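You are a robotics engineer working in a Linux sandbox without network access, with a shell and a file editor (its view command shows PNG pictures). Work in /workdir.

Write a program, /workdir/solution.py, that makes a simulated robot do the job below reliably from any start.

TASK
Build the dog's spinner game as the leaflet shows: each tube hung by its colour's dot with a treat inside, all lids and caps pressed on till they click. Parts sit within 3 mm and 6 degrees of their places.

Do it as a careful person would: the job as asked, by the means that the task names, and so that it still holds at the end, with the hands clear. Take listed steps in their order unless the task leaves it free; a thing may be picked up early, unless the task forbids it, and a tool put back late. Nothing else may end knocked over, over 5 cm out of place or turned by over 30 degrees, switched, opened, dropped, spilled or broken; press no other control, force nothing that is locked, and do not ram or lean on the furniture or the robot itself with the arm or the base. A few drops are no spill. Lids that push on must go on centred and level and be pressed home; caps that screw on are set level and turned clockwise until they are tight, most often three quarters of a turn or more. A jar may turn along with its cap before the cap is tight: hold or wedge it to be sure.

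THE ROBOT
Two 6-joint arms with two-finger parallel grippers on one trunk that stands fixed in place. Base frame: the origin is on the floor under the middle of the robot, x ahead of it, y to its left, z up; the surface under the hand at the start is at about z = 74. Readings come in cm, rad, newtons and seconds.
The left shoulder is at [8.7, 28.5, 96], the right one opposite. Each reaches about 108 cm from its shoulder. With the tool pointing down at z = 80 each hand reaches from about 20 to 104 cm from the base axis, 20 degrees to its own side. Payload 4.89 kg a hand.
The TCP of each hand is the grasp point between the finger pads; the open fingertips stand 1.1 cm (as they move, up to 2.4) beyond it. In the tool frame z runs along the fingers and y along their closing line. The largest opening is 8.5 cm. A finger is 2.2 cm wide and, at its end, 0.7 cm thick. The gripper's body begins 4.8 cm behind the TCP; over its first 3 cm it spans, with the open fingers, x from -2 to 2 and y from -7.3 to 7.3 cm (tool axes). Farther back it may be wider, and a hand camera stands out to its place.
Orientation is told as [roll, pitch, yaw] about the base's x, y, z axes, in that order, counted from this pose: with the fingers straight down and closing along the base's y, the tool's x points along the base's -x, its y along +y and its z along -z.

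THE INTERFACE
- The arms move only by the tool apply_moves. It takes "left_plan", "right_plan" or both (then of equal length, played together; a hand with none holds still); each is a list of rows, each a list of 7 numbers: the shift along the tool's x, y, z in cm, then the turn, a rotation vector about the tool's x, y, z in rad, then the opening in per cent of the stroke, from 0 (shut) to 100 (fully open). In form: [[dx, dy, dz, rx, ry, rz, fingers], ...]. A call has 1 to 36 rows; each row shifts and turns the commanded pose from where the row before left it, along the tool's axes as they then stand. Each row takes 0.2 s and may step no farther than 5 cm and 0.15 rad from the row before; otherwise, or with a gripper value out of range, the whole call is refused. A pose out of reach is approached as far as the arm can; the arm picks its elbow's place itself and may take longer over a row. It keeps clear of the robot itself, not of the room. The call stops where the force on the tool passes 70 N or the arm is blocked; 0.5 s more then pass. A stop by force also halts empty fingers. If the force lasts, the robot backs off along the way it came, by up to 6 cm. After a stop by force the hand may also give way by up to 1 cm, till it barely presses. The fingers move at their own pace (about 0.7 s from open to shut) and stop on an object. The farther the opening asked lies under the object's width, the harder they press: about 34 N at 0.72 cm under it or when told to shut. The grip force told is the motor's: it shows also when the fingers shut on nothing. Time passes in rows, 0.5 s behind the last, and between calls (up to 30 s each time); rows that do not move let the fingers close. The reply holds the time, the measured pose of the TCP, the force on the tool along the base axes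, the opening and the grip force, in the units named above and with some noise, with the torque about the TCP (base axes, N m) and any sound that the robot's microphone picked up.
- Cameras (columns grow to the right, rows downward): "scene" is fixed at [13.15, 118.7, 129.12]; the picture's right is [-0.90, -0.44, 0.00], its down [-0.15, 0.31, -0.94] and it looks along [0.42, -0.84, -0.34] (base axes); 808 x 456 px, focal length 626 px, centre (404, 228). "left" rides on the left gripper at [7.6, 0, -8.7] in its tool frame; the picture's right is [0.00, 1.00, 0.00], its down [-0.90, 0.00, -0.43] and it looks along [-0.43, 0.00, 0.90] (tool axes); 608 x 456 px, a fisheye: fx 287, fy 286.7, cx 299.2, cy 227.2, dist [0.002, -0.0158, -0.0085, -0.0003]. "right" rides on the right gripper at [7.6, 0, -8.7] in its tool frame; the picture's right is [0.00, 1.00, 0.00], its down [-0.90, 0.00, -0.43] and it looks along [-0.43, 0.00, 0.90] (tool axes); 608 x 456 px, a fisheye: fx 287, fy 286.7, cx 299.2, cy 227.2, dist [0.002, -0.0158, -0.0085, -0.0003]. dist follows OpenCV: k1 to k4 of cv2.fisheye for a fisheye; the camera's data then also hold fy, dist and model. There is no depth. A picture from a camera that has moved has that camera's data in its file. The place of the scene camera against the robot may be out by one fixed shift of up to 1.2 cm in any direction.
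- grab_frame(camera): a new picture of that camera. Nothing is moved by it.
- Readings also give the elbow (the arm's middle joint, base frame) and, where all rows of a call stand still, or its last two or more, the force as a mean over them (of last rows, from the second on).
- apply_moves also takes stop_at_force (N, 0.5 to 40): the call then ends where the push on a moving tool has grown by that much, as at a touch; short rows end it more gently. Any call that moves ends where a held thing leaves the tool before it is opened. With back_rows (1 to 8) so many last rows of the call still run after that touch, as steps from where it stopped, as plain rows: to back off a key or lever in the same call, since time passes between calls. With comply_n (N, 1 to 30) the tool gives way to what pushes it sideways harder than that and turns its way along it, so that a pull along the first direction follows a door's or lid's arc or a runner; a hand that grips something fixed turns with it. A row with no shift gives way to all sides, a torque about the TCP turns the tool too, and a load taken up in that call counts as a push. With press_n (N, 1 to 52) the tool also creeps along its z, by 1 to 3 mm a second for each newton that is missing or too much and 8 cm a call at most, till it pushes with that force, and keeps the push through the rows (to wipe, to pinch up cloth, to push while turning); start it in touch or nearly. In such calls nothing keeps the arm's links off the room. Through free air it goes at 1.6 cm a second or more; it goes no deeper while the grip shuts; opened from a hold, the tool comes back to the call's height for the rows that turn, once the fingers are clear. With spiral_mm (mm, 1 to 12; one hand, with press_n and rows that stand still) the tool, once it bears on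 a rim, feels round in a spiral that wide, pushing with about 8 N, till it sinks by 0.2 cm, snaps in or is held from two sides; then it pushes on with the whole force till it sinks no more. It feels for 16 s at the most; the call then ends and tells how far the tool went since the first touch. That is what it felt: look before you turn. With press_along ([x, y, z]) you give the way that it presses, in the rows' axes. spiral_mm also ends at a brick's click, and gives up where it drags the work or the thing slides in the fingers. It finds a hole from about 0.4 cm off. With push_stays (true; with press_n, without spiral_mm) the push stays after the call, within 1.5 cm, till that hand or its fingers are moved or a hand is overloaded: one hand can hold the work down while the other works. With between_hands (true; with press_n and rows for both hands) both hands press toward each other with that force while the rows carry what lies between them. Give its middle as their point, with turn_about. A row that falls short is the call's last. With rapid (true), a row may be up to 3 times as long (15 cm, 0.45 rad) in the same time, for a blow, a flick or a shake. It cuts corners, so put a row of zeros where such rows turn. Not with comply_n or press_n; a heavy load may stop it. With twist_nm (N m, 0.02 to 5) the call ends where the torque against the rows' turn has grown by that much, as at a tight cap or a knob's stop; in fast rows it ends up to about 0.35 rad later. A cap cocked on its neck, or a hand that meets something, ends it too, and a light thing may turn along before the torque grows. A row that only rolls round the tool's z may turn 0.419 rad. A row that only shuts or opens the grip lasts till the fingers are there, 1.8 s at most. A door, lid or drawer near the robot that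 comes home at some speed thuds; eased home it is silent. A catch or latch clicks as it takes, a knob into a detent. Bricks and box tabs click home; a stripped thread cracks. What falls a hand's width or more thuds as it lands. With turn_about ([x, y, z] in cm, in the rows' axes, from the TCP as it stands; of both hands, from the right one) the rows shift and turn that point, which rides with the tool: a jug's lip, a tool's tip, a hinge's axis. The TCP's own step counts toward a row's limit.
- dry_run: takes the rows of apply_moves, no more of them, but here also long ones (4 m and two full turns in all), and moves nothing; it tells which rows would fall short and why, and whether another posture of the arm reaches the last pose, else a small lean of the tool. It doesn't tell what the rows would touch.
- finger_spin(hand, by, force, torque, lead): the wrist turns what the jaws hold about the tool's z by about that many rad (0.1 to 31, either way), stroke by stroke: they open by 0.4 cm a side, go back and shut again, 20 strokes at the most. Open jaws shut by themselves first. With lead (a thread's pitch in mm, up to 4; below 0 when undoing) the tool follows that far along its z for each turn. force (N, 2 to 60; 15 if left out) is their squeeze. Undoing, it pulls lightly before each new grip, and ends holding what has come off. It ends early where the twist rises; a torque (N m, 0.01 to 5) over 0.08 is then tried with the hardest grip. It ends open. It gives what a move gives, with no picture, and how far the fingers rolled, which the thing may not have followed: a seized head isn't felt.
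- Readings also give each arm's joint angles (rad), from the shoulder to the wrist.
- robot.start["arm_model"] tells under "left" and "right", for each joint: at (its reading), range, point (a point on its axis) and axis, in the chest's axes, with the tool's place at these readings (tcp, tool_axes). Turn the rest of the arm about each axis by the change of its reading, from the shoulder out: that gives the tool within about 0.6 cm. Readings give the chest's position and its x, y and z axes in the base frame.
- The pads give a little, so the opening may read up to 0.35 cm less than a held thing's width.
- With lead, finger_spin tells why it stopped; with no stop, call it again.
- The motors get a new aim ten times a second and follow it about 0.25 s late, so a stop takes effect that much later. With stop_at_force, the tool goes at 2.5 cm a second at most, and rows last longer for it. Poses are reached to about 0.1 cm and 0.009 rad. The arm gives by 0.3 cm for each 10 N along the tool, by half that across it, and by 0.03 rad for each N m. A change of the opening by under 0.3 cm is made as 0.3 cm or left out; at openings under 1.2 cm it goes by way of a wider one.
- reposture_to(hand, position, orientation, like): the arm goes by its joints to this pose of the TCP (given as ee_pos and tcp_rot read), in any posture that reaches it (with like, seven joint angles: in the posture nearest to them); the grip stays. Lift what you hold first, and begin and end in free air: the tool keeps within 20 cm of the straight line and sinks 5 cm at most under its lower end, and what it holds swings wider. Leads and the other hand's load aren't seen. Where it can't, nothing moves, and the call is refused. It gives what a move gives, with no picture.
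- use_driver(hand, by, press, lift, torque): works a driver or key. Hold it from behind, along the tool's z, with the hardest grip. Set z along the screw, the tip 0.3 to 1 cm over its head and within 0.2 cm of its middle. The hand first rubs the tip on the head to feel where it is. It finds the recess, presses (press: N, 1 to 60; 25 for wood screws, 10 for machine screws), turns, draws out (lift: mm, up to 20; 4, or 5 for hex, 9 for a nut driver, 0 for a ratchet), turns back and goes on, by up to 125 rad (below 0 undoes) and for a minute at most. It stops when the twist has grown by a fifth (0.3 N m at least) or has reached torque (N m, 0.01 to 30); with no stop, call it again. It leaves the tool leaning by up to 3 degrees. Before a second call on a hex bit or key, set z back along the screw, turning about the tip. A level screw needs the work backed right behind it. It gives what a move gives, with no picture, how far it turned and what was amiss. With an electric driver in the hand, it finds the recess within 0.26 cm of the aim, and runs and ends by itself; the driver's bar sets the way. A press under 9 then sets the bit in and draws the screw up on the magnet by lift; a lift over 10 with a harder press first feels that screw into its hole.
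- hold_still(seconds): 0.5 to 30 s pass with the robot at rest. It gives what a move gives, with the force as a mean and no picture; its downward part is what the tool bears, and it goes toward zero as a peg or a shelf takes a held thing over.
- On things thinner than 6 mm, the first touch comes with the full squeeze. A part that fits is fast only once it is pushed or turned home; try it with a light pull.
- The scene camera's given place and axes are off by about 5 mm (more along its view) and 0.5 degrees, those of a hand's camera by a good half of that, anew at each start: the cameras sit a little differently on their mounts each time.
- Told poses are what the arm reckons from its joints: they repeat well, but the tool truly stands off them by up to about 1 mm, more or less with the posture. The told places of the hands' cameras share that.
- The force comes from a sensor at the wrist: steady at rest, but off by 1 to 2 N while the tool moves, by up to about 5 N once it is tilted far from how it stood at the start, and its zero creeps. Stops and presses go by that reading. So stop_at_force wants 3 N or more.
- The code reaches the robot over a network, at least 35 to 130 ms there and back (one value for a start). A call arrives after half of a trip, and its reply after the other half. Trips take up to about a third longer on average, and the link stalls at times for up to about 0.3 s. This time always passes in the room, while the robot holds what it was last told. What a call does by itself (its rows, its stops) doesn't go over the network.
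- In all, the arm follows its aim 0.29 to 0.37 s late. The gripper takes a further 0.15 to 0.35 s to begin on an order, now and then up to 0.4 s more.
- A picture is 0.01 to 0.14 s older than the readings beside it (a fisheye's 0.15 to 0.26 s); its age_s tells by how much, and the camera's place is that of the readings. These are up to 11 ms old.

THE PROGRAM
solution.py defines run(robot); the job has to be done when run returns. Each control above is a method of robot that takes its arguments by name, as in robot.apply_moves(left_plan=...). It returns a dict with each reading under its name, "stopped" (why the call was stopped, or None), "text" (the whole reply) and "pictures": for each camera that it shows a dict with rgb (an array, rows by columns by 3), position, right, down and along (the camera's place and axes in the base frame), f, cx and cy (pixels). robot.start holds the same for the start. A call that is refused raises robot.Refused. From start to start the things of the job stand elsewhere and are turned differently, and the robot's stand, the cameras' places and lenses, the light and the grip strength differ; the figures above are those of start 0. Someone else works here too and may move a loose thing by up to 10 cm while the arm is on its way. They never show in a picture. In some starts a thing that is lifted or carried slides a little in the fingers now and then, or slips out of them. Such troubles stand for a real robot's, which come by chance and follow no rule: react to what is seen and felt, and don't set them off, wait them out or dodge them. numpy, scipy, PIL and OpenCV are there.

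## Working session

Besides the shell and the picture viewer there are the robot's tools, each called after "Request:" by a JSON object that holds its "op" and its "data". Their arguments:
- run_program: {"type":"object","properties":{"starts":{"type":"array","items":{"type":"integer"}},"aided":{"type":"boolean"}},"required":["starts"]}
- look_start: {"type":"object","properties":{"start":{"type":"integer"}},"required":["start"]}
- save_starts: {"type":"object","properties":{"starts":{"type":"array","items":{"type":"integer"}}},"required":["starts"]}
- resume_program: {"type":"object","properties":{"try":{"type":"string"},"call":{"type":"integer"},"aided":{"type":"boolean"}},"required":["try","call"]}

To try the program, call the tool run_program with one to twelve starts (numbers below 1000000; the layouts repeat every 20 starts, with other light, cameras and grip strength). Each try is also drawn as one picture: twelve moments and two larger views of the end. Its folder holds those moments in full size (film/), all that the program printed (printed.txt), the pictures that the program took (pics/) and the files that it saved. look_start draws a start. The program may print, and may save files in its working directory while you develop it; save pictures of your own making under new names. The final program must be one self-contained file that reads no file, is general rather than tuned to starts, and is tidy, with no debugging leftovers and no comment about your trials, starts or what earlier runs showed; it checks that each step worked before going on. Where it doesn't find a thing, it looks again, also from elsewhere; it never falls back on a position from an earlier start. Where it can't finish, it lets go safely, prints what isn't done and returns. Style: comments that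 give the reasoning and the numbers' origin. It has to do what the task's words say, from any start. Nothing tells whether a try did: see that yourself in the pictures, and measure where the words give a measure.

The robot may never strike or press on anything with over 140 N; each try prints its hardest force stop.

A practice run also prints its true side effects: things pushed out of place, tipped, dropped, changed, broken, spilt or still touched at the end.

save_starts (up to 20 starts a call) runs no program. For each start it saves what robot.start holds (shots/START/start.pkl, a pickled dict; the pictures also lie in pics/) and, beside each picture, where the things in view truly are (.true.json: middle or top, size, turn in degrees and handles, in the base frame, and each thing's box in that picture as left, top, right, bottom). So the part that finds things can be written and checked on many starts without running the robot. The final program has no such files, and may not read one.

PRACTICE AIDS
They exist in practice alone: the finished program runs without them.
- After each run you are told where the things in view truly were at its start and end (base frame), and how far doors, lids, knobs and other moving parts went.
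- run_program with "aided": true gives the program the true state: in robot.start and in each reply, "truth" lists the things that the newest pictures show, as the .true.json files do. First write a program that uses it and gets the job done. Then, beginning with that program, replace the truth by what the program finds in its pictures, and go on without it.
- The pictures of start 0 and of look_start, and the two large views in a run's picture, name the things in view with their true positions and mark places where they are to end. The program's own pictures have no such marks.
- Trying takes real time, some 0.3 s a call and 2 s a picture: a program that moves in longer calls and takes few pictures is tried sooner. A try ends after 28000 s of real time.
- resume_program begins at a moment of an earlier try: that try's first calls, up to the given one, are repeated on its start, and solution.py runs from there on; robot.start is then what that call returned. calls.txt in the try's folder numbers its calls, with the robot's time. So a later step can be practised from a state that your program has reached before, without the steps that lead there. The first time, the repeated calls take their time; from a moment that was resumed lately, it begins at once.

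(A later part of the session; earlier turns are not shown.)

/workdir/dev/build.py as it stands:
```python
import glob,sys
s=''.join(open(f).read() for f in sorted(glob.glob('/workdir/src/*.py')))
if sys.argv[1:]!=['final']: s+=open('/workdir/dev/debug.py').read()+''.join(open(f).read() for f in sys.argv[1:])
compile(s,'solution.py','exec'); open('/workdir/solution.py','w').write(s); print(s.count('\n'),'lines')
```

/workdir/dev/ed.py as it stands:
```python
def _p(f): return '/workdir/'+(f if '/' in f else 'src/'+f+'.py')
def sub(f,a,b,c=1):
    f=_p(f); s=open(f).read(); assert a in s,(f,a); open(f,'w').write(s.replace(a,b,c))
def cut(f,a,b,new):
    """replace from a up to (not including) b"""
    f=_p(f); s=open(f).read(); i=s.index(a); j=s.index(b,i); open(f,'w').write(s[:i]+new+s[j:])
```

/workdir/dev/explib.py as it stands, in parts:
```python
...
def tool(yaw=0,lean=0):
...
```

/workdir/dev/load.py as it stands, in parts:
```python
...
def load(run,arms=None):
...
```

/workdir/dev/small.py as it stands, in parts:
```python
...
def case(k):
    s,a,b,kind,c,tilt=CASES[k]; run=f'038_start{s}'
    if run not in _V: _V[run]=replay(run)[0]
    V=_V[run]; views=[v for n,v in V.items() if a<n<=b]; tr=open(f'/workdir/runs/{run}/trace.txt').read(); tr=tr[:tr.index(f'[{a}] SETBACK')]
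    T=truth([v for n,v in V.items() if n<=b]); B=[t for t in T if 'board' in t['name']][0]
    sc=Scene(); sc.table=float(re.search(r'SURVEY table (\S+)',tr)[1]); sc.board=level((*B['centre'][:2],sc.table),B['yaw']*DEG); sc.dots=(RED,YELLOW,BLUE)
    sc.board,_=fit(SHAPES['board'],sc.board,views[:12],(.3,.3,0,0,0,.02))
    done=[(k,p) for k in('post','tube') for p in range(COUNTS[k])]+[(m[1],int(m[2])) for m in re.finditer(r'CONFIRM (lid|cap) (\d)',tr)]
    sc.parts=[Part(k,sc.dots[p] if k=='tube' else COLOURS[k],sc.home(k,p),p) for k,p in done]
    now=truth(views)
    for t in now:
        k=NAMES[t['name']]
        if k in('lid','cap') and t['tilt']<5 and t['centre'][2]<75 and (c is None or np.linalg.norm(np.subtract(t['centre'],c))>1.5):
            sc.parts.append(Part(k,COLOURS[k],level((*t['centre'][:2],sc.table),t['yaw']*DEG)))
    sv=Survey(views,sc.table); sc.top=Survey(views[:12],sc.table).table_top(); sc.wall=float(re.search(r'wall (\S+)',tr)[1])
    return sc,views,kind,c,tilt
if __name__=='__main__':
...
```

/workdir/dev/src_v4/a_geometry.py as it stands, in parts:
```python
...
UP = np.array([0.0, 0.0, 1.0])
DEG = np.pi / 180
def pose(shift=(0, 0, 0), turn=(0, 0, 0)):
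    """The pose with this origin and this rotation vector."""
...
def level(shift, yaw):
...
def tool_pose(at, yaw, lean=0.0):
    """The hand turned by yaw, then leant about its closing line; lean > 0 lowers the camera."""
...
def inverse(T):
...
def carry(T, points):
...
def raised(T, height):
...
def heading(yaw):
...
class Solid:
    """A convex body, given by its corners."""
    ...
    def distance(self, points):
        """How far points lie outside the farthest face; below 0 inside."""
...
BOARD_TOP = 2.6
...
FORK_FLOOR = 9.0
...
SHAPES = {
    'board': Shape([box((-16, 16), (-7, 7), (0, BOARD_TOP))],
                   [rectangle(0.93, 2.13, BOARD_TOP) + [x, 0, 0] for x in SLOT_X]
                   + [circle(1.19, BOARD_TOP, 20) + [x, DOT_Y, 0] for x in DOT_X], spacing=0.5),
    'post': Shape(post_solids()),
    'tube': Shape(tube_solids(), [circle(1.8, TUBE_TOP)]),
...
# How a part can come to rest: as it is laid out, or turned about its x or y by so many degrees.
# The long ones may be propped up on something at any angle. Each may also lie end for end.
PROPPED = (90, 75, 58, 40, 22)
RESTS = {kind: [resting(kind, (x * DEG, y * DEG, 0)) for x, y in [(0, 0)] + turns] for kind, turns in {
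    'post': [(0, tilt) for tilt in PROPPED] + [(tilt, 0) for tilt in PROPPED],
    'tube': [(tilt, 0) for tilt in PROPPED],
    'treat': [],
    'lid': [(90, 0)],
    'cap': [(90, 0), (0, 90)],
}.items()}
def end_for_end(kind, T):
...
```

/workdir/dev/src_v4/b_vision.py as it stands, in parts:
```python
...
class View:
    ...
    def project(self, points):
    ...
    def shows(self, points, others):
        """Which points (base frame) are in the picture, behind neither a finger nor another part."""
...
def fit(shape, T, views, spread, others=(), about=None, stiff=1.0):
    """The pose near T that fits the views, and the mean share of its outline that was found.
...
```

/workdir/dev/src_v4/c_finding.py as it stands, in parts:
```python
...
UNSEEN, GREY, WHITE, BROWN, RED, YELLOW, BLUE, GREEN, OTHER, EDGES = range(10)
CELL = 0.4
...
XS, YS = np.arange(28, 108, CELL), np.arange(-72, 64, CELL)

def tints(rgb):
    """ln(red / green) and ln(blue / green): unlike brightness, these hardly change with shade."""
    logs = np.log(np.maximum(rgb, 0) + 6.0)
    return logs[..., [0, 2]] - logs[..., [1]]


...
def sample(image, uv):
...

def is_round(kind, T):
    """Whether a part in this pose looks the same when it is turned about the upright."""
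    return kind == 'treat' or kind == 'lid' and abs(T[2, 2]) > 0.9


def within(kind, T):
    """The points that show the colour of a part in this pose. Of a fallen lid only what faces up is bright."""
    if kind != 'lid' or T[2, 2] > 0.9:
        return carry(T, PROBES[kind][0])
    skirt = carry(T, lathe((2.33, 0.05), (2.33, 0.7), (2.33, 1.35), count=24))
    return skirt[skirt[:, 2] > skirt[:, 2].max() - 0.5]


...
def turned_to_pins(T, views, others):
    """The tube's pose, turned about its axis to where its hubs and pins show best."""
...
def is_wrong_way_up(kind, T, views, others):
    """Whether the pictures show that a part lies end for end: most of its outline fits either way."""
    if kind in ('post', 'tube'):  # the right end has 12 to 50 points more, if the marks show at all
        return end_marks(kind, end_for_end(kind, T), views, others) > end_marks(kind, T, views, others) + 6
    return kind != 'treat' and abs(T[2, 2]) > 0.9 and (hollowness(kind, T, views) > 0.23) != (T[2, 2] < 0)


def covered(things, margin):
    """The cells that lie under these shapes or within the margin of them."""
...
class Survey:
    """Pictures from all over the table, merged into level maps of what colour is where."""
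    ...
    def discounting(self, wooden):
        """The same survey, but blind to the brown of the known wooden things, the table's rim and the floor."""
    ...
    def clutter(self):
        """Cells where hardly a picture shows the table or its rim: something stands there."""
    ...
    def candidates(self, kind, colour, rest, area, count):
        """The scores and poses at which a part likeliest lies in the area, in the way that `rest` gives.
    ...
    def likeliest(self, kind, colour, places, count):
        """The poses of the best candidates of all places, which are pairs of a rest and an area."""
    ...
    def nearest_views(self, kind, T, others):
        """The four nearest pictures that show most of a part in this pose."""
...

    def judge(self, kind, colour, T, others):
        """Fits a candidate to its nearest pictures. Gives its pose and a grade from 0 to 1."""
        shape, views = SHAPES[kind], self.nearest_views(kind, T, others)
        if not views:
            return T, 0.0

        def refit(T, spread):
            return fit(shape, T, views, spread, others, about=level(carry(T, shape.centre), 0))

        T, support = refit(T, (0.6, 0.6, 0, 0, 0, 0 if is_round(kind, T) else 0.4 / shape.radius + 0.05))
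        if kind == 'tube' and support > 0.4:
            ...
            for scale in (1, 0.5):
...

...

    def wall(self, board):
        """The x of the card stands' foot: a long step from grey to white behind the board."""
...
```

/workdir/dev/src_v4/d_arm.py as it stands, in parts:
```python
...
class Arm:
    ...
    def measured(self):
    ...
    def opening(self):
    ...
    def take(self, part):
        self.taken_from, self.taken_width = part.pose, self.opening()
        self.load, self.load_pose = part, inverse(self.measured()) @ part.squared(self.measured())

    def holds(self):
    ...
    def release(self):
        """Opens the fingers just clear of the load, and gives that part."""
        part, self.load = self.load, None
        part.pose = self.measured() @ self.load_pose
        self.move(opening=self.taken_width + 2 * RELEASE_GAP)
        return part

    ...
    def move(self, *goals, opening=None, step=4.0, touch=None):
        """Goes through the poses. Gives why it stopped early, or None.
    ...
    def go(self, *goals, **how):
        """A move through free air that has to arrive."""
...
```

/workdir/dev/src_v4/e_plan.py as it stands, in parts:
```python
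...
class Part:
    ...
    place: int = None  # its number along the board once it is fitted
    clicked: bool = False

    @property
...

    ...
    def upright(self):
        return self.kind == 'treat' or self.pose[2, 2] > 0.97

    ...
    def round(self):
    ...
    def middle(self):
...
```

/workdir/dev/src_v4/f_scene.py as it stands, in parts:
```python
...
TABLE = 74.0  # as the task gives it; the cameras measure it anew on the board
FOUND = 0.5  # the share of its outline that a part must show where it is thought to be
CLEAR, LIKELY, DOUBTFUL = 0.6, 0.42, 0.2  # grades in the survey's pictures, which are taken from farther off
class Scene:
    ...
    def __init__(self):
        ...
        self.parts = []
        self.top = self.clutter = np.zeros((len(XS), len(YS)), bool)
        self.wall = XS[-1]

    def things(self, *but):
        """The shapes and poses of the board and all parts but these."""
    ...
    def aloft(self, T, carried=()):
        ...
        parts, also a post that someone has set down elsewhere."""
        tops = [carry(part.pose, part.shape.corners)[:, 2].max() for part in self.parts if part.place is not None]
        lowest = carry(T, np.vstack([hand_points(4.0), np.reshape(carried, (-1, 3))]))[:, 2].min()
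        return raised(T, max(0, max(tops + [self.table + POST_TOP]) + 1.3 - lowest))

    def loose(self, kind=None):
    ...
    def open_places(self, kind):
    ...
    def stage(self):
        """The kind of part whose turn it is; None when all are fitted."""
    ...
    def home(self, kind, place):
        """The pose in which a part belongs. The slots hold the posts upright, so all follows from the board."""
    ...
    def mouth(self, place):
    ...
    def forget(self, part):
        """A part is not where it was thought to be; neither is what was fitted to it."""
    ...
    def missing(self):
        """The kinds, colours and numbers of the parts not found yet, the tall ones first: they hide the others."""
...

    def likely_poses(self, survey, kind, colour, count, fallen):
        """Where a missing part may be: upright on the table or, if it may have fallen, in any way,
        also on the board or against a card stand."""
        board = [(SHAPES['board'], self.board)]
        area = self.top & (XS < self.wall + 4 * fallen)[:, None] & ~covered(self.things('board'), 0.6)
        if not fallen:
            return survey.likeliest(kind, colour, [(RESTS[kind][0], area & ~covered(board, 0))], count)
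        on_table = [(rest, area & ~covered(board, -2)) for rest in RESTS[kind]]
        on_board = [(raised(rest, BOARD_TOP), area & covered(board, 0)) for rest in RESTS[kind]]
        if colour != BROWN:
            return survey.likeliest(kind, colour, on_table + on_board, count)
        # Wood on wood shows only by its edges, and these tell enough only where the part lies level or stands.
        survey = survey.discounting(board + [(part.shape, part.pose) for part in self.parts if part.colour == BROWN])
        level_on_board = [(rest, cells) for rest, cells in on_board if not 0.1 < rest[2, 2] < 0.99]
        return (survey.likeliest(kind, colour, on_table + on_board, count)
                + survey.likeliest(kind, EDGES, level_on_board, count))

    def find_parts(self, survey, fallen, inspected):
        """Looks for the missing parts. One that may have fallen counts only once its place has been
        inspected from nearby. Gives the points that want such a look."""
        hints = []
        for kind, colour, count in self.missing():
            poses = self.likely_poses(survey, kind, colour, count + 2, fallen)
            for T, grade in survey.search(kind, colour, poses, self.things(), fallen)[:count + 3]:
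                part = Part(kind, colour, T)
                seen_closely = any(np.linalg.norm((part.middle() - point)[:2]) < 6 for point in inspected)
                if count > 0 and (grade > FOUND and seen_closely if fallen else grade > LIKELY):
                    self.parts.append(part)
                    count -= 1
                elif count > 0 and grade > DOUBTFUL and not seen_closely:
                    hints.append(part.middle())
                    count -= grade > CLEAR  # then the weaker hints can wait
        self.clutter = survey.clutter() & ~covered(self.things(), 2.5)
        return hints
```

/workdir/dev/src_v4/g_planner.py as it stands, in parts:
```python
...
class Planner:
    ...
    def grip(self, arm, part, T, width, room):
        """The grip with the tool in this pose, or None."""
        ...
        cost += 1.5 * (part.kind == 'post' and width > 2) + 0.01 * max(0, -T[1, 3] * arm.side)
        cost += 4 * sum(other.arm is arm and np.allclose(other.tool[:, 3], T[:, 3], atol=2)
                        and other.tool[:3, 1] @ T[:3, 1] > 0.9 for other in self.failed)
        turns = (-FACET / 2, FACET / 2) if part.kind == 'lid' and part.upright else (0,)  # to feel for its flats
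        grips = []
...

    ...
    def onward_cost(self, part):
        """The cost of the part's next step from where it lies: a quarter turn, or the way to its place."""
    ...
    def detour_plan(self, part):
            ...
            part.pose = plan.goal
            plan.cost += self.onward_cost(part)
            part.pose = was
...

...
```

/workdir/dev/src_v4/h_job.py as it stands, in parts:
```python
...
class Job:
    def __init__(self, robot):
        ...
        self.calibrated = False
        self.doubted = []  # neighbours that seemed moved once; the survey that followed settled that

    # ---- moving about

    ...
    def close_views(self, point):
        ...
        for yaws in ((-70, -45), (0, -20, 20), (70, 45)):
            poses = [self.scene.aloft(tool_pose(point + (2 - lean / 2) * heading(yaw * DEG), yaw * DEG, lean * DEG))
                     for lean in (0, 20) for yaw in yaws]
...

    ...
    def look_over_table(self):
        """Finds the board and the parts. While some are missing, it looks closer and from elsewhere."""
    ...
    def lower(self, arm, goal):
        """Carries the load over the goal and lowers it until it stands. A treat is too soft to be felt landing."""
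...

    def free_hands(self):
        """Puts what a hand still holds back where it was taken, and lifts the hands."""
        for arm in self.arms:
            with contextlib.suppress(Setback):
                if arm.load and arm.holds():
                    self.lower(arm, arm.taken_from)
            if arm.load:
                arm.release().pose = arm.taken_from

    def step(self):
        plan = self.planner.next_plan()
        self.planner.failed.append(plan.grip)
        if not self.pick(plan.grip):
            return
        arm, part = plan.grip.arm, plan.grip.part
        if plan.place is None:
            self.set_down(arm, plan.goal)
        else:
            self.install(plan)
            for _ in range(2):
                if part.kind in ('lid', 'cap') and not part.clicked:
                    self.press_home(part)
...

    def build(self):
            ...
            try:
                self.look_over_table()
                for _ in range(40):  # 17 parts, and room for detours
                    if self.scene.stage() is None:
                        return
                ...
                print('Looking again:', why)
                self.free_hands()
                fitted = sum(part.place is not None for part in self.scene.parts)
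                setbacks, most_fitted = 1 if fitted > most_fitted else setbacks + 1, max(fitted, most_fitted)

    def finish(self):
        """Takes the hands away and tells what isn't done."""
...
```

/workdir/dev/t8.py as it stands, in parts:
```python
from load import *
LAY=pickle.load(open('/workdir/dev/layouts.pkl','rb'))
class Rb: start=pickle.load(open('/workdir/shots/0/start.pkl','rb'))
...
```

View /workdir/v/m.png

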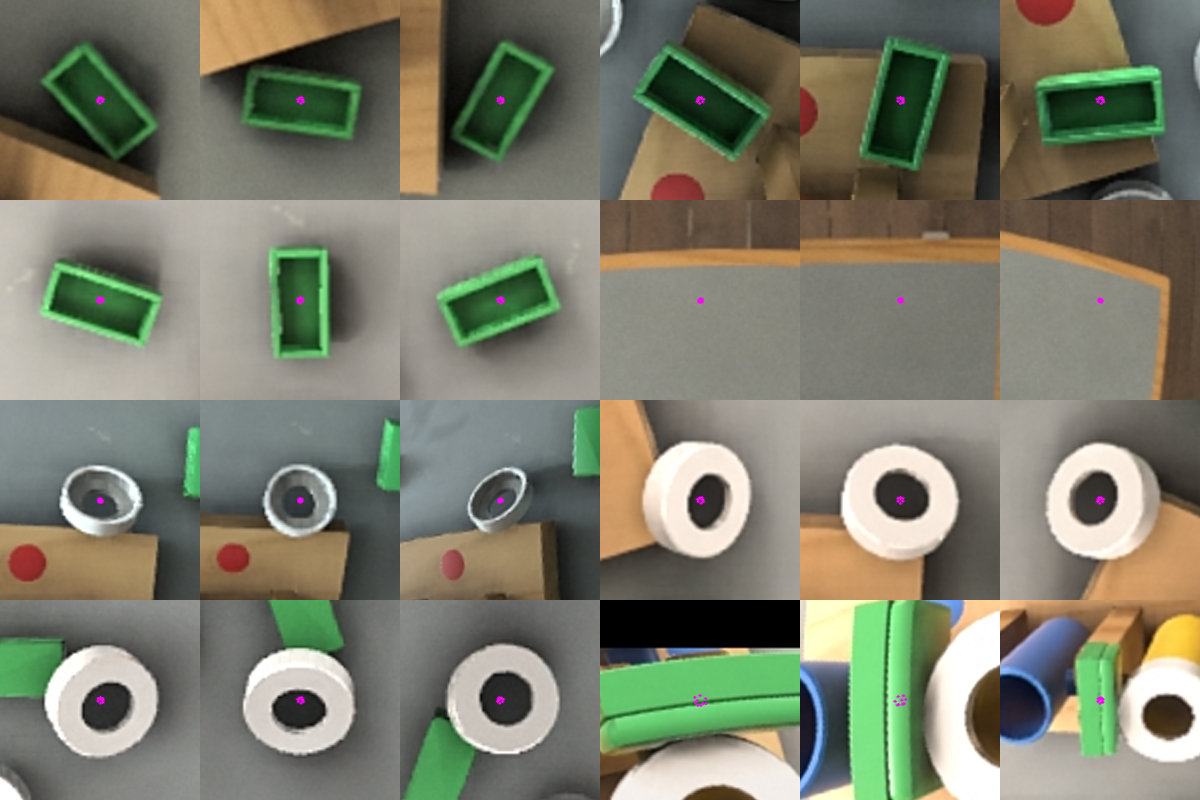

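```bash
cd /workdir && cat > /tmp/e1.py <<'E'
import sys; sys.path.insert(0,'/workdir/dev')
from ed import *
sub('a_geometry',"""# The long ones may be propped up on something at any angle. Each may also lie end for end.""","""# It may be propped up on something at any angle, and may also lie end for end.""")
sub('a_geometry',"""    'lid': [(90, 0)],
    'cap': [(90, 0), (0, 90)],""","""    'lid': [(90, 0), (58, 0), (30, 0)],
    'cap': [(90, 0), (0, 90), (40, 0), (0, 40)],""")
sub('c_finding',"kind == 'lid' and abs(T[2, 2]) > 0.9\n","kind == 'lid' and abs(T[2, 2]) > FLAT\n")
sub('c_finding',"""def is_round(kind, T):""","""FLAT = np.cos(12 * DEG)  # tilted by less, a part counts as standing or as lying flat


def is_round(kind, T):""")
sub('c_finding',"if kind != 'lid' or T[2, 2] > 0.9:","if kind != 'lid' or T[2, 2] > 0.6:")
sub('e_plan',"self.pose[2, 2] > 0.97","self.pose[2, 2] > FLAT")
cut('c_finding',"    def judge(self","    def wall(self",'''    def sinks(self, shape, T, others):
        """Whether a shape in this pose would reach into the table or the board."""
        points = carry(T, shape.points)
        heights = [other.solids[0].distance(carry(inverse(U), points)) for other, U in others if other is SHAPES['board']]
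        return np.min(heights + [points[:, 2] - self.table]) < -0.4

    def judge(self, kind, colour, T, others, fallen=False):
        """Fits a candidate to its nearest pictures. Gives its pose and a grade from 0 to 1."""
        shape, views = SHAPES[kind], self.nearest_views(kind, T, others)
        if not views:
            return T, 0.0

        def refit(T, spread):
            return fit(shape, T, views, spread, others, about=level(carry(T, shape.centre), 0))

        T, support = refit(T, (0.6, 0.6, 0, 0, 0, 0 if is_round(kind, T) else 0.4 / shape.radius + 0.05))
        if kind == 'tube' and support > 0.4:
            T, support = refit(turned_to_pins(T, views, others), (0.3, 0.3, 0, 0, 0, 0.05))
        on_top = T[2, 3] > self.table + FORK_FLOOR
        if fallen and support > 0.15 and (abs(T[2, 2]) < FLAT or on_top):  # it may lie askew on something
            for scale in (1, 0.5):
                askew, better = refit(T, scale * np.array([0.6, 0.6, 0.8, 0.2, 0.2, 0.1]))
                if better > support + 0.06 and not self.sinks(shape, askew, others):
                    T, support = askew, better
        points = within(kind, T)
        seen = np.concatenate([sample(self.classes[view], view.project(points)[None])[0][view.shows(points, others)]
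                               for view in views] + [[OTHER]])
        shaded = kind == 'lid' and T[2, 2] < FLAT
        return T, np.nan_to_num(support) * np.isin(seen, (WHITE, GREY) if shaded else colour).mean()

    def search(self, kind, colour, poses, others, fallen):
        """Judges the candidates. Gives the poses and grades of those that lie apart, the best first."""
        shape, found = SHAPES[kind], []
        taken = [U for other, U in others if other is shape]
        if fallen and kind != 'treat':  # the colours don't tell its ends apart
            poses = poses + [end_for_end(kind, T) for T in poses]
        for T, grade in sorted((self.judge(kind, colour, T, others, fallen) for T in poses), key=lambda entry: -entry[1]):
            if grade == 0 or fallen and is_wrong_way_up(kind, T, self.nearest_views(kind, T, others)[:3], others):
                continue
            points = np.vstack([within(kind, T), carry(T, shape.centre)])
            if all(Solid(carry(U, shape.corners)).distance(points).min() > 0.2 for U in taken):
                found.append((T, grade))
                taken.append(T)
        return found

''')
sub('c_finding',"""    return kind != 'treat' and abs(T[2, 2]) > 0.9 and (hollowness""","""    flat = kind != 'treat' and abs(T[2, 2]) > 0.9 and len(views) > 0
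    return flat and (hollowness""")
cut('f_scene',"    def likely_poses(self","    def find_parts(self",'''    def likely_poses(self, survey, kind, colour, count, fallen):
        """Where a missing part may be: upright on the table or, if it may have fallen, in any way,
        also on the board, against a card stand or, if it is small, on top of what has been built."""
        board = [(SHAPES['board'], self.board)]
        area = self.top & (XS < self.wall + 4 * fallen)[:, None] & ~covered(self.things('board'), 0.6)
        if not fallen:
            return survey.likeliest(kind, colour, [(RESTS[kind][0], area & ~covered(board, 0))], count)
        places = [(rest, area & ~covered(board, -2)) for rest in RESTS[kind]]
        on_board = [(raised(rest, BOARD_TOP), area & covered(board, 0)) for rest in RESTS[kind]]
        places, poses = places + on_board, []
        if colour == BROWN:
            # Wood on wood shows only by its edges, and these tell enough only where the part lies level or stands.
            survey = survey.discounting(board + [(part.shape, part.pose) for part in self.parts if part.colour == BROWN])
            poses = survey.likeliest(kind, EDGES, [place for place in on_board if not 0.1 < place[0][2, 2] < 0.99], count)
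        elif kind == 'lid':  # with its open side up it is as dark as the table
            poses = survey.likeliest(kind, EDGES, [(end_for_end(kind, rest), cells & ~self.foreign) for rest, cells in places], count)
        if kind in ('lid', 'cap'):
            built = covered(self.things('board', *self.loose()), 1.5)
            poses += survey.likeliest(kind, colour, [(raised(rest, BUILT_TOP), built) for rest in RESTS[kind]], count + 3)
        return poses + survey.likeliest(kind, colour, places, count)

''')
sub('f_scene',"""        self.clutter = survey.clutter() & ~covered(self.things(), 2.5)
""","""        self.clutter = survey.clutter() & ~covered(self.things(), 2.5)
        if not self.missing():
            self.foreign = ndimage.binary_dilation(self.clutter, iterations=round(2 / CELL))
""")
sub('f_scene',"""        self.top = self.clutter = np.zeros((len(XS), len(YS)), bool)
""","""        self.top = self.clutter = np.zeros((len(XS), len(YS)), bool)
        self.foreign = self.clutter  # round what stood on the table while all parts were accounted for
""")
sub('f_scene',"""FOUND = 0.5 ""","""BUILT_TOP = 12.9  # over the table, between the tops of posts (12.2) and of tubes (13.6)
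FOUND = 0.5 """)
sub('f_scene',"for part in self.parts if part.place is not None]\n        lowest","for part in self.parts if not part.held]\n        lowest")
sub('e_plan',"    clicked: bool = False\n","    held: bool = False\n    clicked: bool = False\n")
sub('d_arm',"        self.taken_from, self.taken_width = part.pose, self.opening()\n","        self.taken_from, self.taken_width, part.held = part.pose, self.opening(), True\n")
sub('d_arm',"        part.pose = self.measured() @ self.load_pose\n        self.move(opening=self.taken","        part.pose, part.held = self.measured() @ self.load_pose, False\n        self.move(opening=self.taken")
E
python3 /tmp/e1.py && grep -n "Part(" src/*.py dev/*.py | grep -v "^dev/src" | cut -c1-170; cd dev; (timeout 280 python3 small.py near 2>&1 | cut -c1-200 > /tmp/near.txt &) ; timeout 400 python3 small.py all 2>&1 | cut -c1-200; cat /tmp/near.txt
```

```text
src/f_scene.py:176:                part = Part(kind, colour, T)
dev/c4.py:4:    part=Part(kind,0,T); about=pose(part.hold()[0]); about[:3,:3]=view.tool[:3,:3]
dev/cases.py:25:        else: s.parts.append(Part(k,COL.get(t['name'].split()[0]) or COLOURS[k],P,0 if t['centre'][2]>80.2 else None))
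dev/drop2.py:26:        s.parts = [q for q in s.parts if q not in s.strays()] + [Part(k, COLOURS[k], s.home(k, place), place, True)]; _S['dropped'] = False
dev/plans.py:6:    parts=d.pop('parts'); s.__dict__.update(d); s.parts=[Part(*p) for p in parts]; return j
dev/small.py:16:    sc.parts=[Part(k,sc.dots[p] if k=='tube' else COLOURS[k],sc.home(k,p),p) for k,p in done]
dev/small.py:21:            sc.parts.append(Part(k,COLOURS[k],level((*t['centre'][:2],sc.table),t['yaw']*DEG)))
dev/t8.py:11:        elif t['n'] in COL: s.parts.append(Part('tube',COL[t['n']],T))
dev/t8.py:12:        else: s.parts.append(Part(t['n'],COLOURS[t['n']],T))
dev/t8.py:18:        if not (covered([(SHAPES['lid'],T)],0)&covered(s.things(),2.5)).any(): s.parts.append(Part('lid',WHITE,T))
dev/t8.py:35:    parts=d.pop('parts'); s.__dict__.update(d); s.parts=[Part(*p) for p in parts]; return j
0 lid (68.8, 31.5, 74.7) 0 | 0.81 [68.9, 31.6, 74.8] 0 | 0.58 [79.3, -61.6, 76.4] 143 | 0.35 [95.2, 45.7, 75.6] 11 | 0.32 [79.3, -56.8, 75.9] 150 (12 views, 17 poses, 40 s)
1 lid None 180 | 0.70 [88.7, 15.7, 74.8] 180 | 0.55 [83.1, -70.4, 75.9] 139 | 0.51 [78.1, -61.4, 76.4] 143 | 0.33 [95.1, 36.2, 75.9] 30 (12 views, 17 poses, 40 s)
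2 lid (54.8, 18.3, 76) 143 | 0.37 [85.6, 45.0, 75.9] 150 | 0.34 [76.2, -70.4, 75.9] 30 | 0.31 [74.9, -69.2, 76.5] 58 | 0.30 [86.2, 18.6, 75.9] 30 (12 views, 17 poses, 43 s)
3 lid (59.4, 25.6, 74.7) 180 | 0.79 [59.4, 25.7, 74.8] 180 | 0.56 [54.8, 18.3, 75.9] 30 | 0.38 [85.6, 45.0, 75.9] 150 | 0.34 [74.9, -69.1, 76.5] 58 (12 views, 17 poses, 39 s)
4 lid (72.1, 24.5, 76.1) 40 | 0.83 [72.1, 24.4, 76.1] 39 | 0.36 [84.0, -52.1, 75.8] 150 | 0.33 [96.0, 50.2, 75.6] 12 | 0.32 [86.4, -50.0, 76.5] 90 (12 views, 17 poses, 39 s)
5 lid (72.9, 32.2, 75.5) 22 | 0.85 [78.6, 26.1, 74.7] 0 | 0.60 [73.1, 32.3, 74.7] 0 | 0.40 [79.1, -61.9, 76.5] 120 | 0.39 [91.4, 40.5, 75.9] 27 (12 views, 17 poses, 39 s)
6 cap (52.8, 39.7, 74.9) 180 | 0.79 [72.4, 26.2, 74.9] 0 | 0.73 [90.7, 22.9, 75.1] 93 | 0.41 [65.6, -67.1, 76.3] 40 | 0.20 [71.5, 19.9, 90.0] 47 (12 views, 13 poses, 18 s)
7 cap (76.6, 23.6, 74.9) 180 | 0.69 [52.8, 39.7, 74.9] 180 | 0.45 [65.5, -67.6, 76.0] 145 | 0.23 [72.9, 8.9, 87.8] 0 | 0.18 [72.7, 16.2, 89.3] 84 (12 views, 13 poses, 12 s)
8 cap (58.4, 18.4, 77.4) 180 | 0.86 [75.7, 21.8, 74.9] 0 | 0.78 [60.1, 30.7, 74.9] 0 | 0.71 [58.4, 18.5, 77.5] 180 | 0.29 [63.2, 17.0, 87.8] 0 (12 views, 13 poses, 11 s)
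9 cap (63.8, 24, 74.9) -1 | 0.82 [75.3, 31.6, 74.9] 0 | 0.80 [63.8, 23.9, 74.9] 180 | 0.32 [66.0, -62.3, 76.2] 140 | 0.25 [78.6, 20.3, 87.8] 0 (12 views, 13 poses, 11 s)
10 cap (57.6, 16.6, 75.2) 90 | 0.83 [57.6, 16.6, 75.3] 90 | 0.47 [66.2, -62.3, 75.8] 146 | 0.26 [78.7, 20.3, 87.8] 10 (12 views, 13 poses, 11 s)
11 cap (79.2, 6.1, 87.5) 94 | 0.74 [79.1, 6.1, 87.5] 88 | 0.39 [66.0, -63.4, 75.5] 40 | 0.27 [70.8, -51.9, 75.5] 40 | 0.26 [78.6, 20.3, 87.8] 0 (12 views, 13 poses, 11 s)
0 lid (68.8, 31.5, 74.7) 0 | 0.76 [68.9, 31.6, 74.8] 0 | 0.50 [68.8, 31.6, 75.9] 30 | 0.27 [76.0, 15.7, 88.9] 68 | 0.21 [73.9, 0.0, 88.3] 36 (15 views, 17 poses, 33 s)
1 lid None 180 | 0.76 [88.7, 15.7, 74.8] 180 | 0.40 [88.0, 15.6, 75.8] 21 | 0.21 [72.3, -1.1, 90.5] 53 | 0.21 [72.0, 16.4, 88.8] 30 (16 views, 17 poses, 37 s)
2 lid (54.8, 18.3, 76) 143 | 0.74 [54.8, 18.3, 76.1] 144 | 0.23 [54.4, 22.0, 75.9] 150 | 0.18 [65.1, 18.7, 89.0] 74 | 0.15 [65.6, 6.5, 89.4] 122 (16 views, 17 poses, 40 s)
3 lid (59.4, 25.6, 74.7) 180 | 0.79 [59.4, 25.7, 74.8] 179 | 0.44 [59.3, 25.6, 75.9] 150 | 0.40 [59.2, 26.6, 76.5] 122 | 0.26 [61.9, 13.5, 88.8] 150 (16 views, 17 poses, 41 s)
4 lid (72.1, 24.5, 76.1) 40 | 0.84 [72.2, 24.4, 76.0] 39 | 0.27 [72.2, 19.5, 76.5] 58 | 0.22 [83.2, 9.8, 89.4] 58 | 0.18 [83.0, 15.4, 88.4] 94 (16 views, 17 poses, 39 s)
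5 lid (72.9, 32.2, 75.5) 22 | 0.90 [78.7, 26.1, 74.6] 1 | 0.83 [73.0, 32.3, 75.5] 24 | 0.44 [73.1, 32.7, 76.5] 122 | 0.37 [77.5, 27.3, 75.9] 150 (15 views, 17 poses, 33 s)
```

```bash
cd /workdir && cat > /tmp/e2.py <<'E'
import sys; sys.path.insert(0,'/workdir/dev')
from ed import *
sub('f_scene',"""        elif kind == 'lid':  # with its open side up it is as dark as the table
            poses = survey.likeliest(kind, EDGES, [(end_for_end(kind, rest), cells & ~self.foreign) for rest, cells in places], count)
""","""        elif kind == 'lid':  # with its open side up it is as dark as the table
            plain = (XS < self.wall)[:, None] & ~self.foreign
            poses = survey.likeliest(kind, EDGES, [(end_for_end(kind, rest), cells & plain) for rest, cells in places], count)
""")
sub('f_scene',"""        area = self.top & (XS < self.wall + 4 * fallen)[:, None] & ~covered(self.things('board'), 0.6)
""","""        area = self.top & (XS < self.wall + 4 * fallen)[:, None] & ~covered(self.things('board'), 0.6)
""")
sub('c_finding',"""            points = np.vstack([within(kind, T), carry(T, shape.centre)])
            if all(Solid(carry(U, shape.corners)).distance(points).min() > 0.2 for U in taken):
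                found.append((T, grade))
                taken.append(T)
""","""            points = np.vstack([within(kind, T), carry(T, shape.centre)])
            if (all(Solid(carry(U, shape.corners)).distance(points).min() > 0.2 for U in known + [U for U, _ in found])
                    and all(np.linalg.norm((carry(U, shape.centre) - points[-1])[:2]) > 1.5 for U, _ in found)):
                found.append((T, grade))
""")
sub('c_finding',"taken = [U for other, U in others if other is shape]","known = [U for other, U in others if other is shape]")
sub('dev/small.py',"    return sc,views,kind,c,tilt","    sc.foreign=ndimage.binary_dilation(Survey(views[:12],sc.table).clutter()&~covered(sc.things(),2.5)&(YS<-30)[None],iterations=5)\n    return sc,views,kind,c,tilt")
sub('dev/drop2.py',"place, True)]","place, False, True)]")
# planner: bans and the price of a detour
sub('g_planner',"""        cost += 4 * sum(other.arm is arm and np.allclose(other.tool[:, 3], T[:, 3], atol=2)
                        and other.tool[:3, 1] @ T[:3, 1] > 0.9 for other in self.failed)
""","""        failures = sum(other.arm is arm and np.allclose(other.tool[:, 3], T[:, 3], atol=2)
                       and abs(other.tool[:3, 1] @ T[:3, 1]) > 0.9 for other in self.failed)
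        if failures > 2:
            return None
        cost += 4 * failures
""")
sub('g_planner',"plan.cost += self.onward_cost(part)","plan.cost += 3 + self.onward_cost(part)  # one more handling is a risk too")
E
python3 /tmp/e2.py; cd dev; (timeout 280 python3 small.py all 0 1 2 2>&1 | cut -c1-200 > /tmp/near.txt &) ; timeout 400 python3 small.py all 3 4 5 2>&1 | cut -c1-200; sleep 5; cat /tmp/near.txt; cat debug.py
```

```text
3 lid (59.4, 25.6, 74.7) 180 | 0.79 [59.4, 25.7, 74.8] 180 | 0.56 [54.8, 18.3, 75.9] 30 | 0.38 [85.6, 45.0, 75.9] 150 | 0.34 [74.9, -69.1, 76.5] 58 (12 views, 17 poses, 38 s)
4 lid (72.1, 24.5, 76.1) 40 | 0.83 [72.1, 24.4, 76.1] 39 | 0.35 [82.8, -51.0, 76.5] 122 | 0.33 [96.0, 50.2, 75.6] 12 | 0.32 [84.4, -69.5, 75.8] 150 (12 views, 17 poses, 38 s)
5 lid (72.9, 32.2, 75.5) 22 | 0.85 [78.6, 26.1, 74.7] 0 | 0.60 [73.1, 32.3, 74.7] 0 | 0.40 [79.1, -61.9, 76.5] 120 | 0.39 [91.4, 40.5, 75.9] 27 (12 views, 17 poses, 35 s)
0 lid (68.8, 31.5, 74.7) 0 | 0.81 [68.9, 31.6, 74.8] 0 | 0.48 [81.2, -61.4, 76.5] 143 | 0.35 [95.2, 45.7, 75.6] 11 | 0.31 [83.1, -70.8, 76.5] 122 (12 views, 17 poses, 38 s)
1 lid None 180 | 0.70 [88.7, 15.7, 74.8] 180 | 0.55 [83.1, -70.4, 75.9] 139 | 0.46 [81.6, -61.5, 76.3] 143 | 0.41 [83.9, -54.6, 76.2] 118 (12 views, 17 poses, 35 s)
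2 lid (54.8, 18.3, 76) 143 | 0.58 [54.8, 18.2, 75.9] 30 | 0.37 [85.6, 45.0, 75.9] 150 | 0.35 [74.0, -55.4, 76.5] 58 | 0.34 [76.2, -70.4, 75.9] 30 (12 views, 17 poses, 36 s)


# ======================= development hooks (not part of the final file)
import pickle, re, time, traceback
np.set_printoptions(precision=2, suppress=True, linewidth=200)
_LOG, _TR, _S = [], [], {'truth': None}
_NAMES = {'post': 'forked post', 'lid': 'tube lid', 'cap': 'post cap', 'treat': 'treat ball', 'tube': ' tube', 'board': 'spinner board'}
def _tr(*a): _TR.append(f'[{len(_LOG)}] ' + ' '.join(str(x) for x in a))
def _dump():
    pickle.dump(_LOG, open('calls.pkl', 'wb')); open('trace.txt', 'w').write('\n'.join(_TR) + '\n')
class _Logged:
    def __init__(s, r):
        s.r = r; s.start = r.start; s.Refused = r.Refused
        pickle.dump({k: v for k, v in r.start.items() if k != 'pictures'}, open('start0.pkl', 'wb'))
    def __getattr__(s, name):
        def call(**kw):
            r = getattr(s.r, name)(**kw); d = {k: v for k, v in r.items() if k not in ('pictures', 'text')}
            if r.get('pictures'): d['pictures'] = {c: {k: v for k, v in p.items() if k != 'rgb'} for c, p in r['pictures'].items()}
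            _LOG.append((name, kw, d)); _S['text'] = r.get('text')
            if name == 'grab_frame': _S['truth'] = r.get('truth')
            return r
        return call
def _err(kind, T):
    c = carry(T, SHAPES[kind].centre); s = f'at {c} tilt {np.degrees(angle_between(T[:3, 2], np.array([0, 0, 1.]))):.1f}'
    m = [t for t in _S['truth'] or [] if t['name'].endswith(_NAMES[kind]) and np.linalg.norm(c - t['centre']) < 2.5]
    if m:
        t = min(m, key=lambda t: np.linalg.norm(c - t['centre']))
        s += f" | err {c - t['centre']} tt {t['tilt']}" + ('' if kind == 'treat' else f" yaw {(np.degrees(np.arctan2(T[1, 0], T[0, 0])) - t['yaw'] + 90) % 180 - 90:.1f}")
    return s
def _wrap(cls, name, after=None, before=None):
    if not hasattr(cls, name): return
    f = getattr(cls, name); static = isinstance(cls.__dict__.get(name), staticmethod)
    def g(*a, **k):
        if before: before(*a, **k)
        r = f(*a, **k)
        if after: after(r, *a, **k)
        return r
    setattr(cls, name, staticmethod(g) if static else g)
_fit = fit
def fit(*a, **k):
    r = _fit(*a, **k); _S['fit'] = r; _S.setdefault('sups', []).append(r[1]); _S.setdefault('fits', []).append((len(_LOG), a, k, r)) if _S.get('keep') else 0; return r
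def _moved(r, arm, *goals, **k):
    m = arm.measured(); miss = inverse(goals[-1] if goals else arm.aim) @ m
    _LOG[-1][2]['aim'] = goals[-1] if goals else arm.aim
    if k.get('touch') or r or arm.heard or k.get('step', 4) < 1 or not goals:
        _tr('   move', arm.name[0], 'z', round(m[2, 3], 2), 'miss', miss[:3, 3], 'F', arm.force(), 'op', arm.opening(), arm.squeeze(), arm.heard, (r or '')[:75].replace('the force on the tool changed by', 'TOUCH') if r and 'changed by' not in r else 'TOUCH' if r else '')
_wrap(Arm, 'move', _moved)
_wrap(Arm, 'feel_in', lambda r, a: _tr('   SPIRAL', a.aim[:3, 3], a.heard, re.findall(r'first touch: (.*)', _S['text']), (a.readings['stopped'] or '')[30:90]))
_wrap(Scene, 'measure', lambda r, j, p, *a, **k: _tr('   measure', p.kind, round(float(_S['fit'][1]), 2), _err(p.kind, _S['fit'][0])))
_wrap(Scene, 'has_gone', lambda r, j, p, v: _S['fit'] and _tr('   gone?', p.kind, p.place, r, round(float(_S['fit'][1]), 2)), before=lambda *a: _S.update(fit=None))
_wrap(Scene, 'measure_board', lambda r, j, v: _tr('   board', round(float(_S['fit'][1]), 2), _err('board', j.board)))
_wrap(Job, 'check_load', lambda r, j, arm, *a, **k: _tr('   load', carry(arm.load_pose, arm.load.shape.centre), np.degrees(arm.load_pose[:2, 2]), 'sup', np.array(_S['sups'][-2:]), _err(arm.load.kind, arm.load.pose)))
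_wrap(Job, 'pick', before=lambda j, g: _tr('PICK', g.part.kind, g.arm.name, g.part.pose[:3, 3], 'up', round(g.part.pose[2, 2], 2), 'yaw/lean', np.degrees(yaw_and_lean(g.tool)).round(), 'w', round(g.width, 2), round(g.opening, 2), 'cost', round(g.cost, 1)))
_wrap(Job, 'install', before=lambda j, p: _tr('INSTALL', p.grip.part.kind, p.place), after=lambda r, *a: _dump())
_wrap(Job, 'set_down', before=lambda j, a, g, *r: _tr('SET DOWN', g[:3, 3], round(g[2, 2], 2)))
_wrap(Job, 'press_home', before=lambda j, *a: _tr('PRESS HOME'))
_wrap(Job, 'confirm', before=lambda j, a, p: _tr('CONFIRM', p.kind, p.place))
_wrap(Job, 'close_views', before=lambda j, p: _tr('CLOSE VIEWS', p))
_wrap(Survey, 'search', lambda r, s, k, c, pl, o, e: (e or r and r[0][1] < .6) and _tr('   search', k, [(carry(T, SHAPES[k].centre).round(1).tolist(), round(float(T[2, 2]), 1), round(float(g), 2)) for T, g in r[:4]]))
_wrap(Job, 'look_over_table', lambda r, j, *a: _tr('SURVEY table', round(j.scene.table, 2), 'wall', round(j.scene.wall, 1), [a.mount for a in j.arms], 'missing', j.scene.missing(), [(p.kind, p.pose[:2, 3].round().astype(int).tolist(), round(p.pose[2, 2])) for p in j.scene.loose()]))
_wrap(Job, 'calibrate_cameras', lambda r, j: pickle.dump({a.name: (a.mount, a.cast) for a in j.arms}, open('mounts.pkl', 'wb')))
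_sb = Setback.__init__
Setback.__init__ = lambda s, *a: (_tr('SETBACK', *a), _sb(s, *a))[1]
_run = run
def run(robot):
    t = time.process_time()
    try: _run(_Logged(robot))
    except Exception: _tr('CRASH', traceback.format_exc()); print(traceback.format_exc()[-400:])
    _tr('END cpu', round(time.process_time() - t)); _dump()
```

```bash
cd /workdir && cat > /tmp/e3.py <<'E'
import sys; sys.path.insert(0,'/workdir/dev')
from ed import *
cut('f_scene',"        hints = []\n        for kind, colour, count in self.missing():","        self.clutter = survey.clutter()",'''        hints = []
        for kind, colour, count in self.missing():
            poses = self.likely_poses(survey, kind, colour, count + 2, fallen)
            found = [(Part(kind, colour, T), grade) for T, grade in survey.search(kind, colour, poses, self.things(), fallen)]
            # Pieces of the other kits are alike in size and colour, so among them a part must show more clearly.
            found = [(part, grade - 0.15 * self.foreign[cell_of(part.middle())]) for part, grade in found]
            for part, grade in sorted(found, key=lambda entry: -entry[1])[:count + 3]:
                seen_closely = any(np.linalg.norm((part.middle() - point)[:2]) < 6 for point in inspected)
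                if count > 0 and (grade > FOUND and seen_closely if fallen else grade > LIKELY):
                    self.parts.append(part)
                    count -= 1
                elif count > 0 and grade > DOUBTFUL and not seen_closely:
                    hints.append(part.middle())
                    count -= grade > CLEAR  # then the weaker hints can wait
''')
sub('c_finding',"def tints(rgb):",'''def cell_of(point):
    return abs(XS - point[0]).argmin(), abs(YS - point[1]).argmin()


def tints(rgb):''')
sub('h_job',"""tool_pose(point + (2 - lean / 2) * heading(yaw * DEG), yaw * DEG, lean * DEG))""","""tool_pose(point + 9 * UP + (2 - lean / 2) * heading(yaw * DEG), yaw * DEG, lean * DEG))""")
# forget what a step failed on; a treat lost over a tube
cut('h_job',"    def free_hands(self):","    def step(self):",'''    def free_hands(self):
        """Puts what a hand still holds back where it was taken, and lets go."""
        scene = self.scene
        for arm in self.arms:
            if arm.load and arm.load.kind == 'treat' and not arm.holds():
                gaps = {place: np.linalg.norm((scene.mouth(place) - arm.aim[:3, 3])[:2]) for place in scene.open_places('treat')}
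                self.lost_over = min(gaps, key=gaps.get) if min(gaps.values()) < 6 else self.lost_over
            with contextlib.suppress(Setback):
                if arm.load and arm.holds():
                    self.lower(arm, arm.taken_from)
            if arm.load:
                scene.forget(arm.release())

    def account_for_treat(self):
        """A tube's floor is too dark to see. A treat that slipped over a tube and lies nowhere else is in it."""
        scene, place, self.lost_over = self.scene, self.lost_over, None
        if place is not None and any(kind == 'treat' for kind, _, _ in scene.missing()):
            print(f'A treat slipped over tube {place + 1} and is not seen elsewhere; it is taken to be inside.')
            scene.parts.append(Part('treat', BROWN, scene.home('treat', place), place))

''')
sub('h_job',"""                self.look_over_table()
                for _""","""                self.look_over_table()
                self.account_for_treat()
                for _""")
sub('h_job',"""the survey that followed settled that
""","""the survey that followed settled that
        self.lost_over = None  # the place of the tube over which a treat has just slipped
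""")
E
python3 /tmp/e3.py; grep -n "def step" -A18 src/h_job.py
```

```text
421:    def step(self):
422-        plan = self.planner.next_plan()
423-        self.planner.failed.append(plan.grip)
424-        if not self.pick(plan.grip):
425-            return
426-        arm, part = plan.grip.arm, plan.grip.part
427-        if plan.place is None:
428-            self.set_down(arm, plan.goal)
429-        else:
430-            self.install(plan)
431-            for _ in range(2):
432-                if part.kind in ('lid', 'cap') and not part.clicked:
433-                    self.press_home(part)
434-            if part.kind not in ('post', 'treat'):  # a post was felt home, and a tube's floor is too dark to see
435-                self.confirm(arm, part)
436-        self.planner.failed.pop()
437-
438-    def build(self):
439-        for arm in self.arms:
```

```bash
cd /workdir && cat > /tmp/e4.py <<'E'
import sys; sys.path.insert(0,'/workdir/dev')
from ed import *
sub('h_job',"""            if arm.load and arm.load.kind == 'treat' and not arm.holds():
""","""            if arm.load and arm.load.kind == scene.stage() == 'treat' and not arm.holds():
""")
sub('h_job',"""                scene.forget(arm.release())
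""","""                arm.release().pose = arm.taken_from
""")
sub('h_job',"""                self.free_hands()
                fitted""","""                self.free_hands()
                for part in self.scene.loose():  # what fails again may not lie as it seemed to
                    if sum(grip.part is part for grip in self.planner.failed) > 1:
                        self.scene.forget(part)
                fitted""")
E
python3 /tmp/e4.py; python3 dev/build.py dev/drop2.py
```

```text
2089 lines
```

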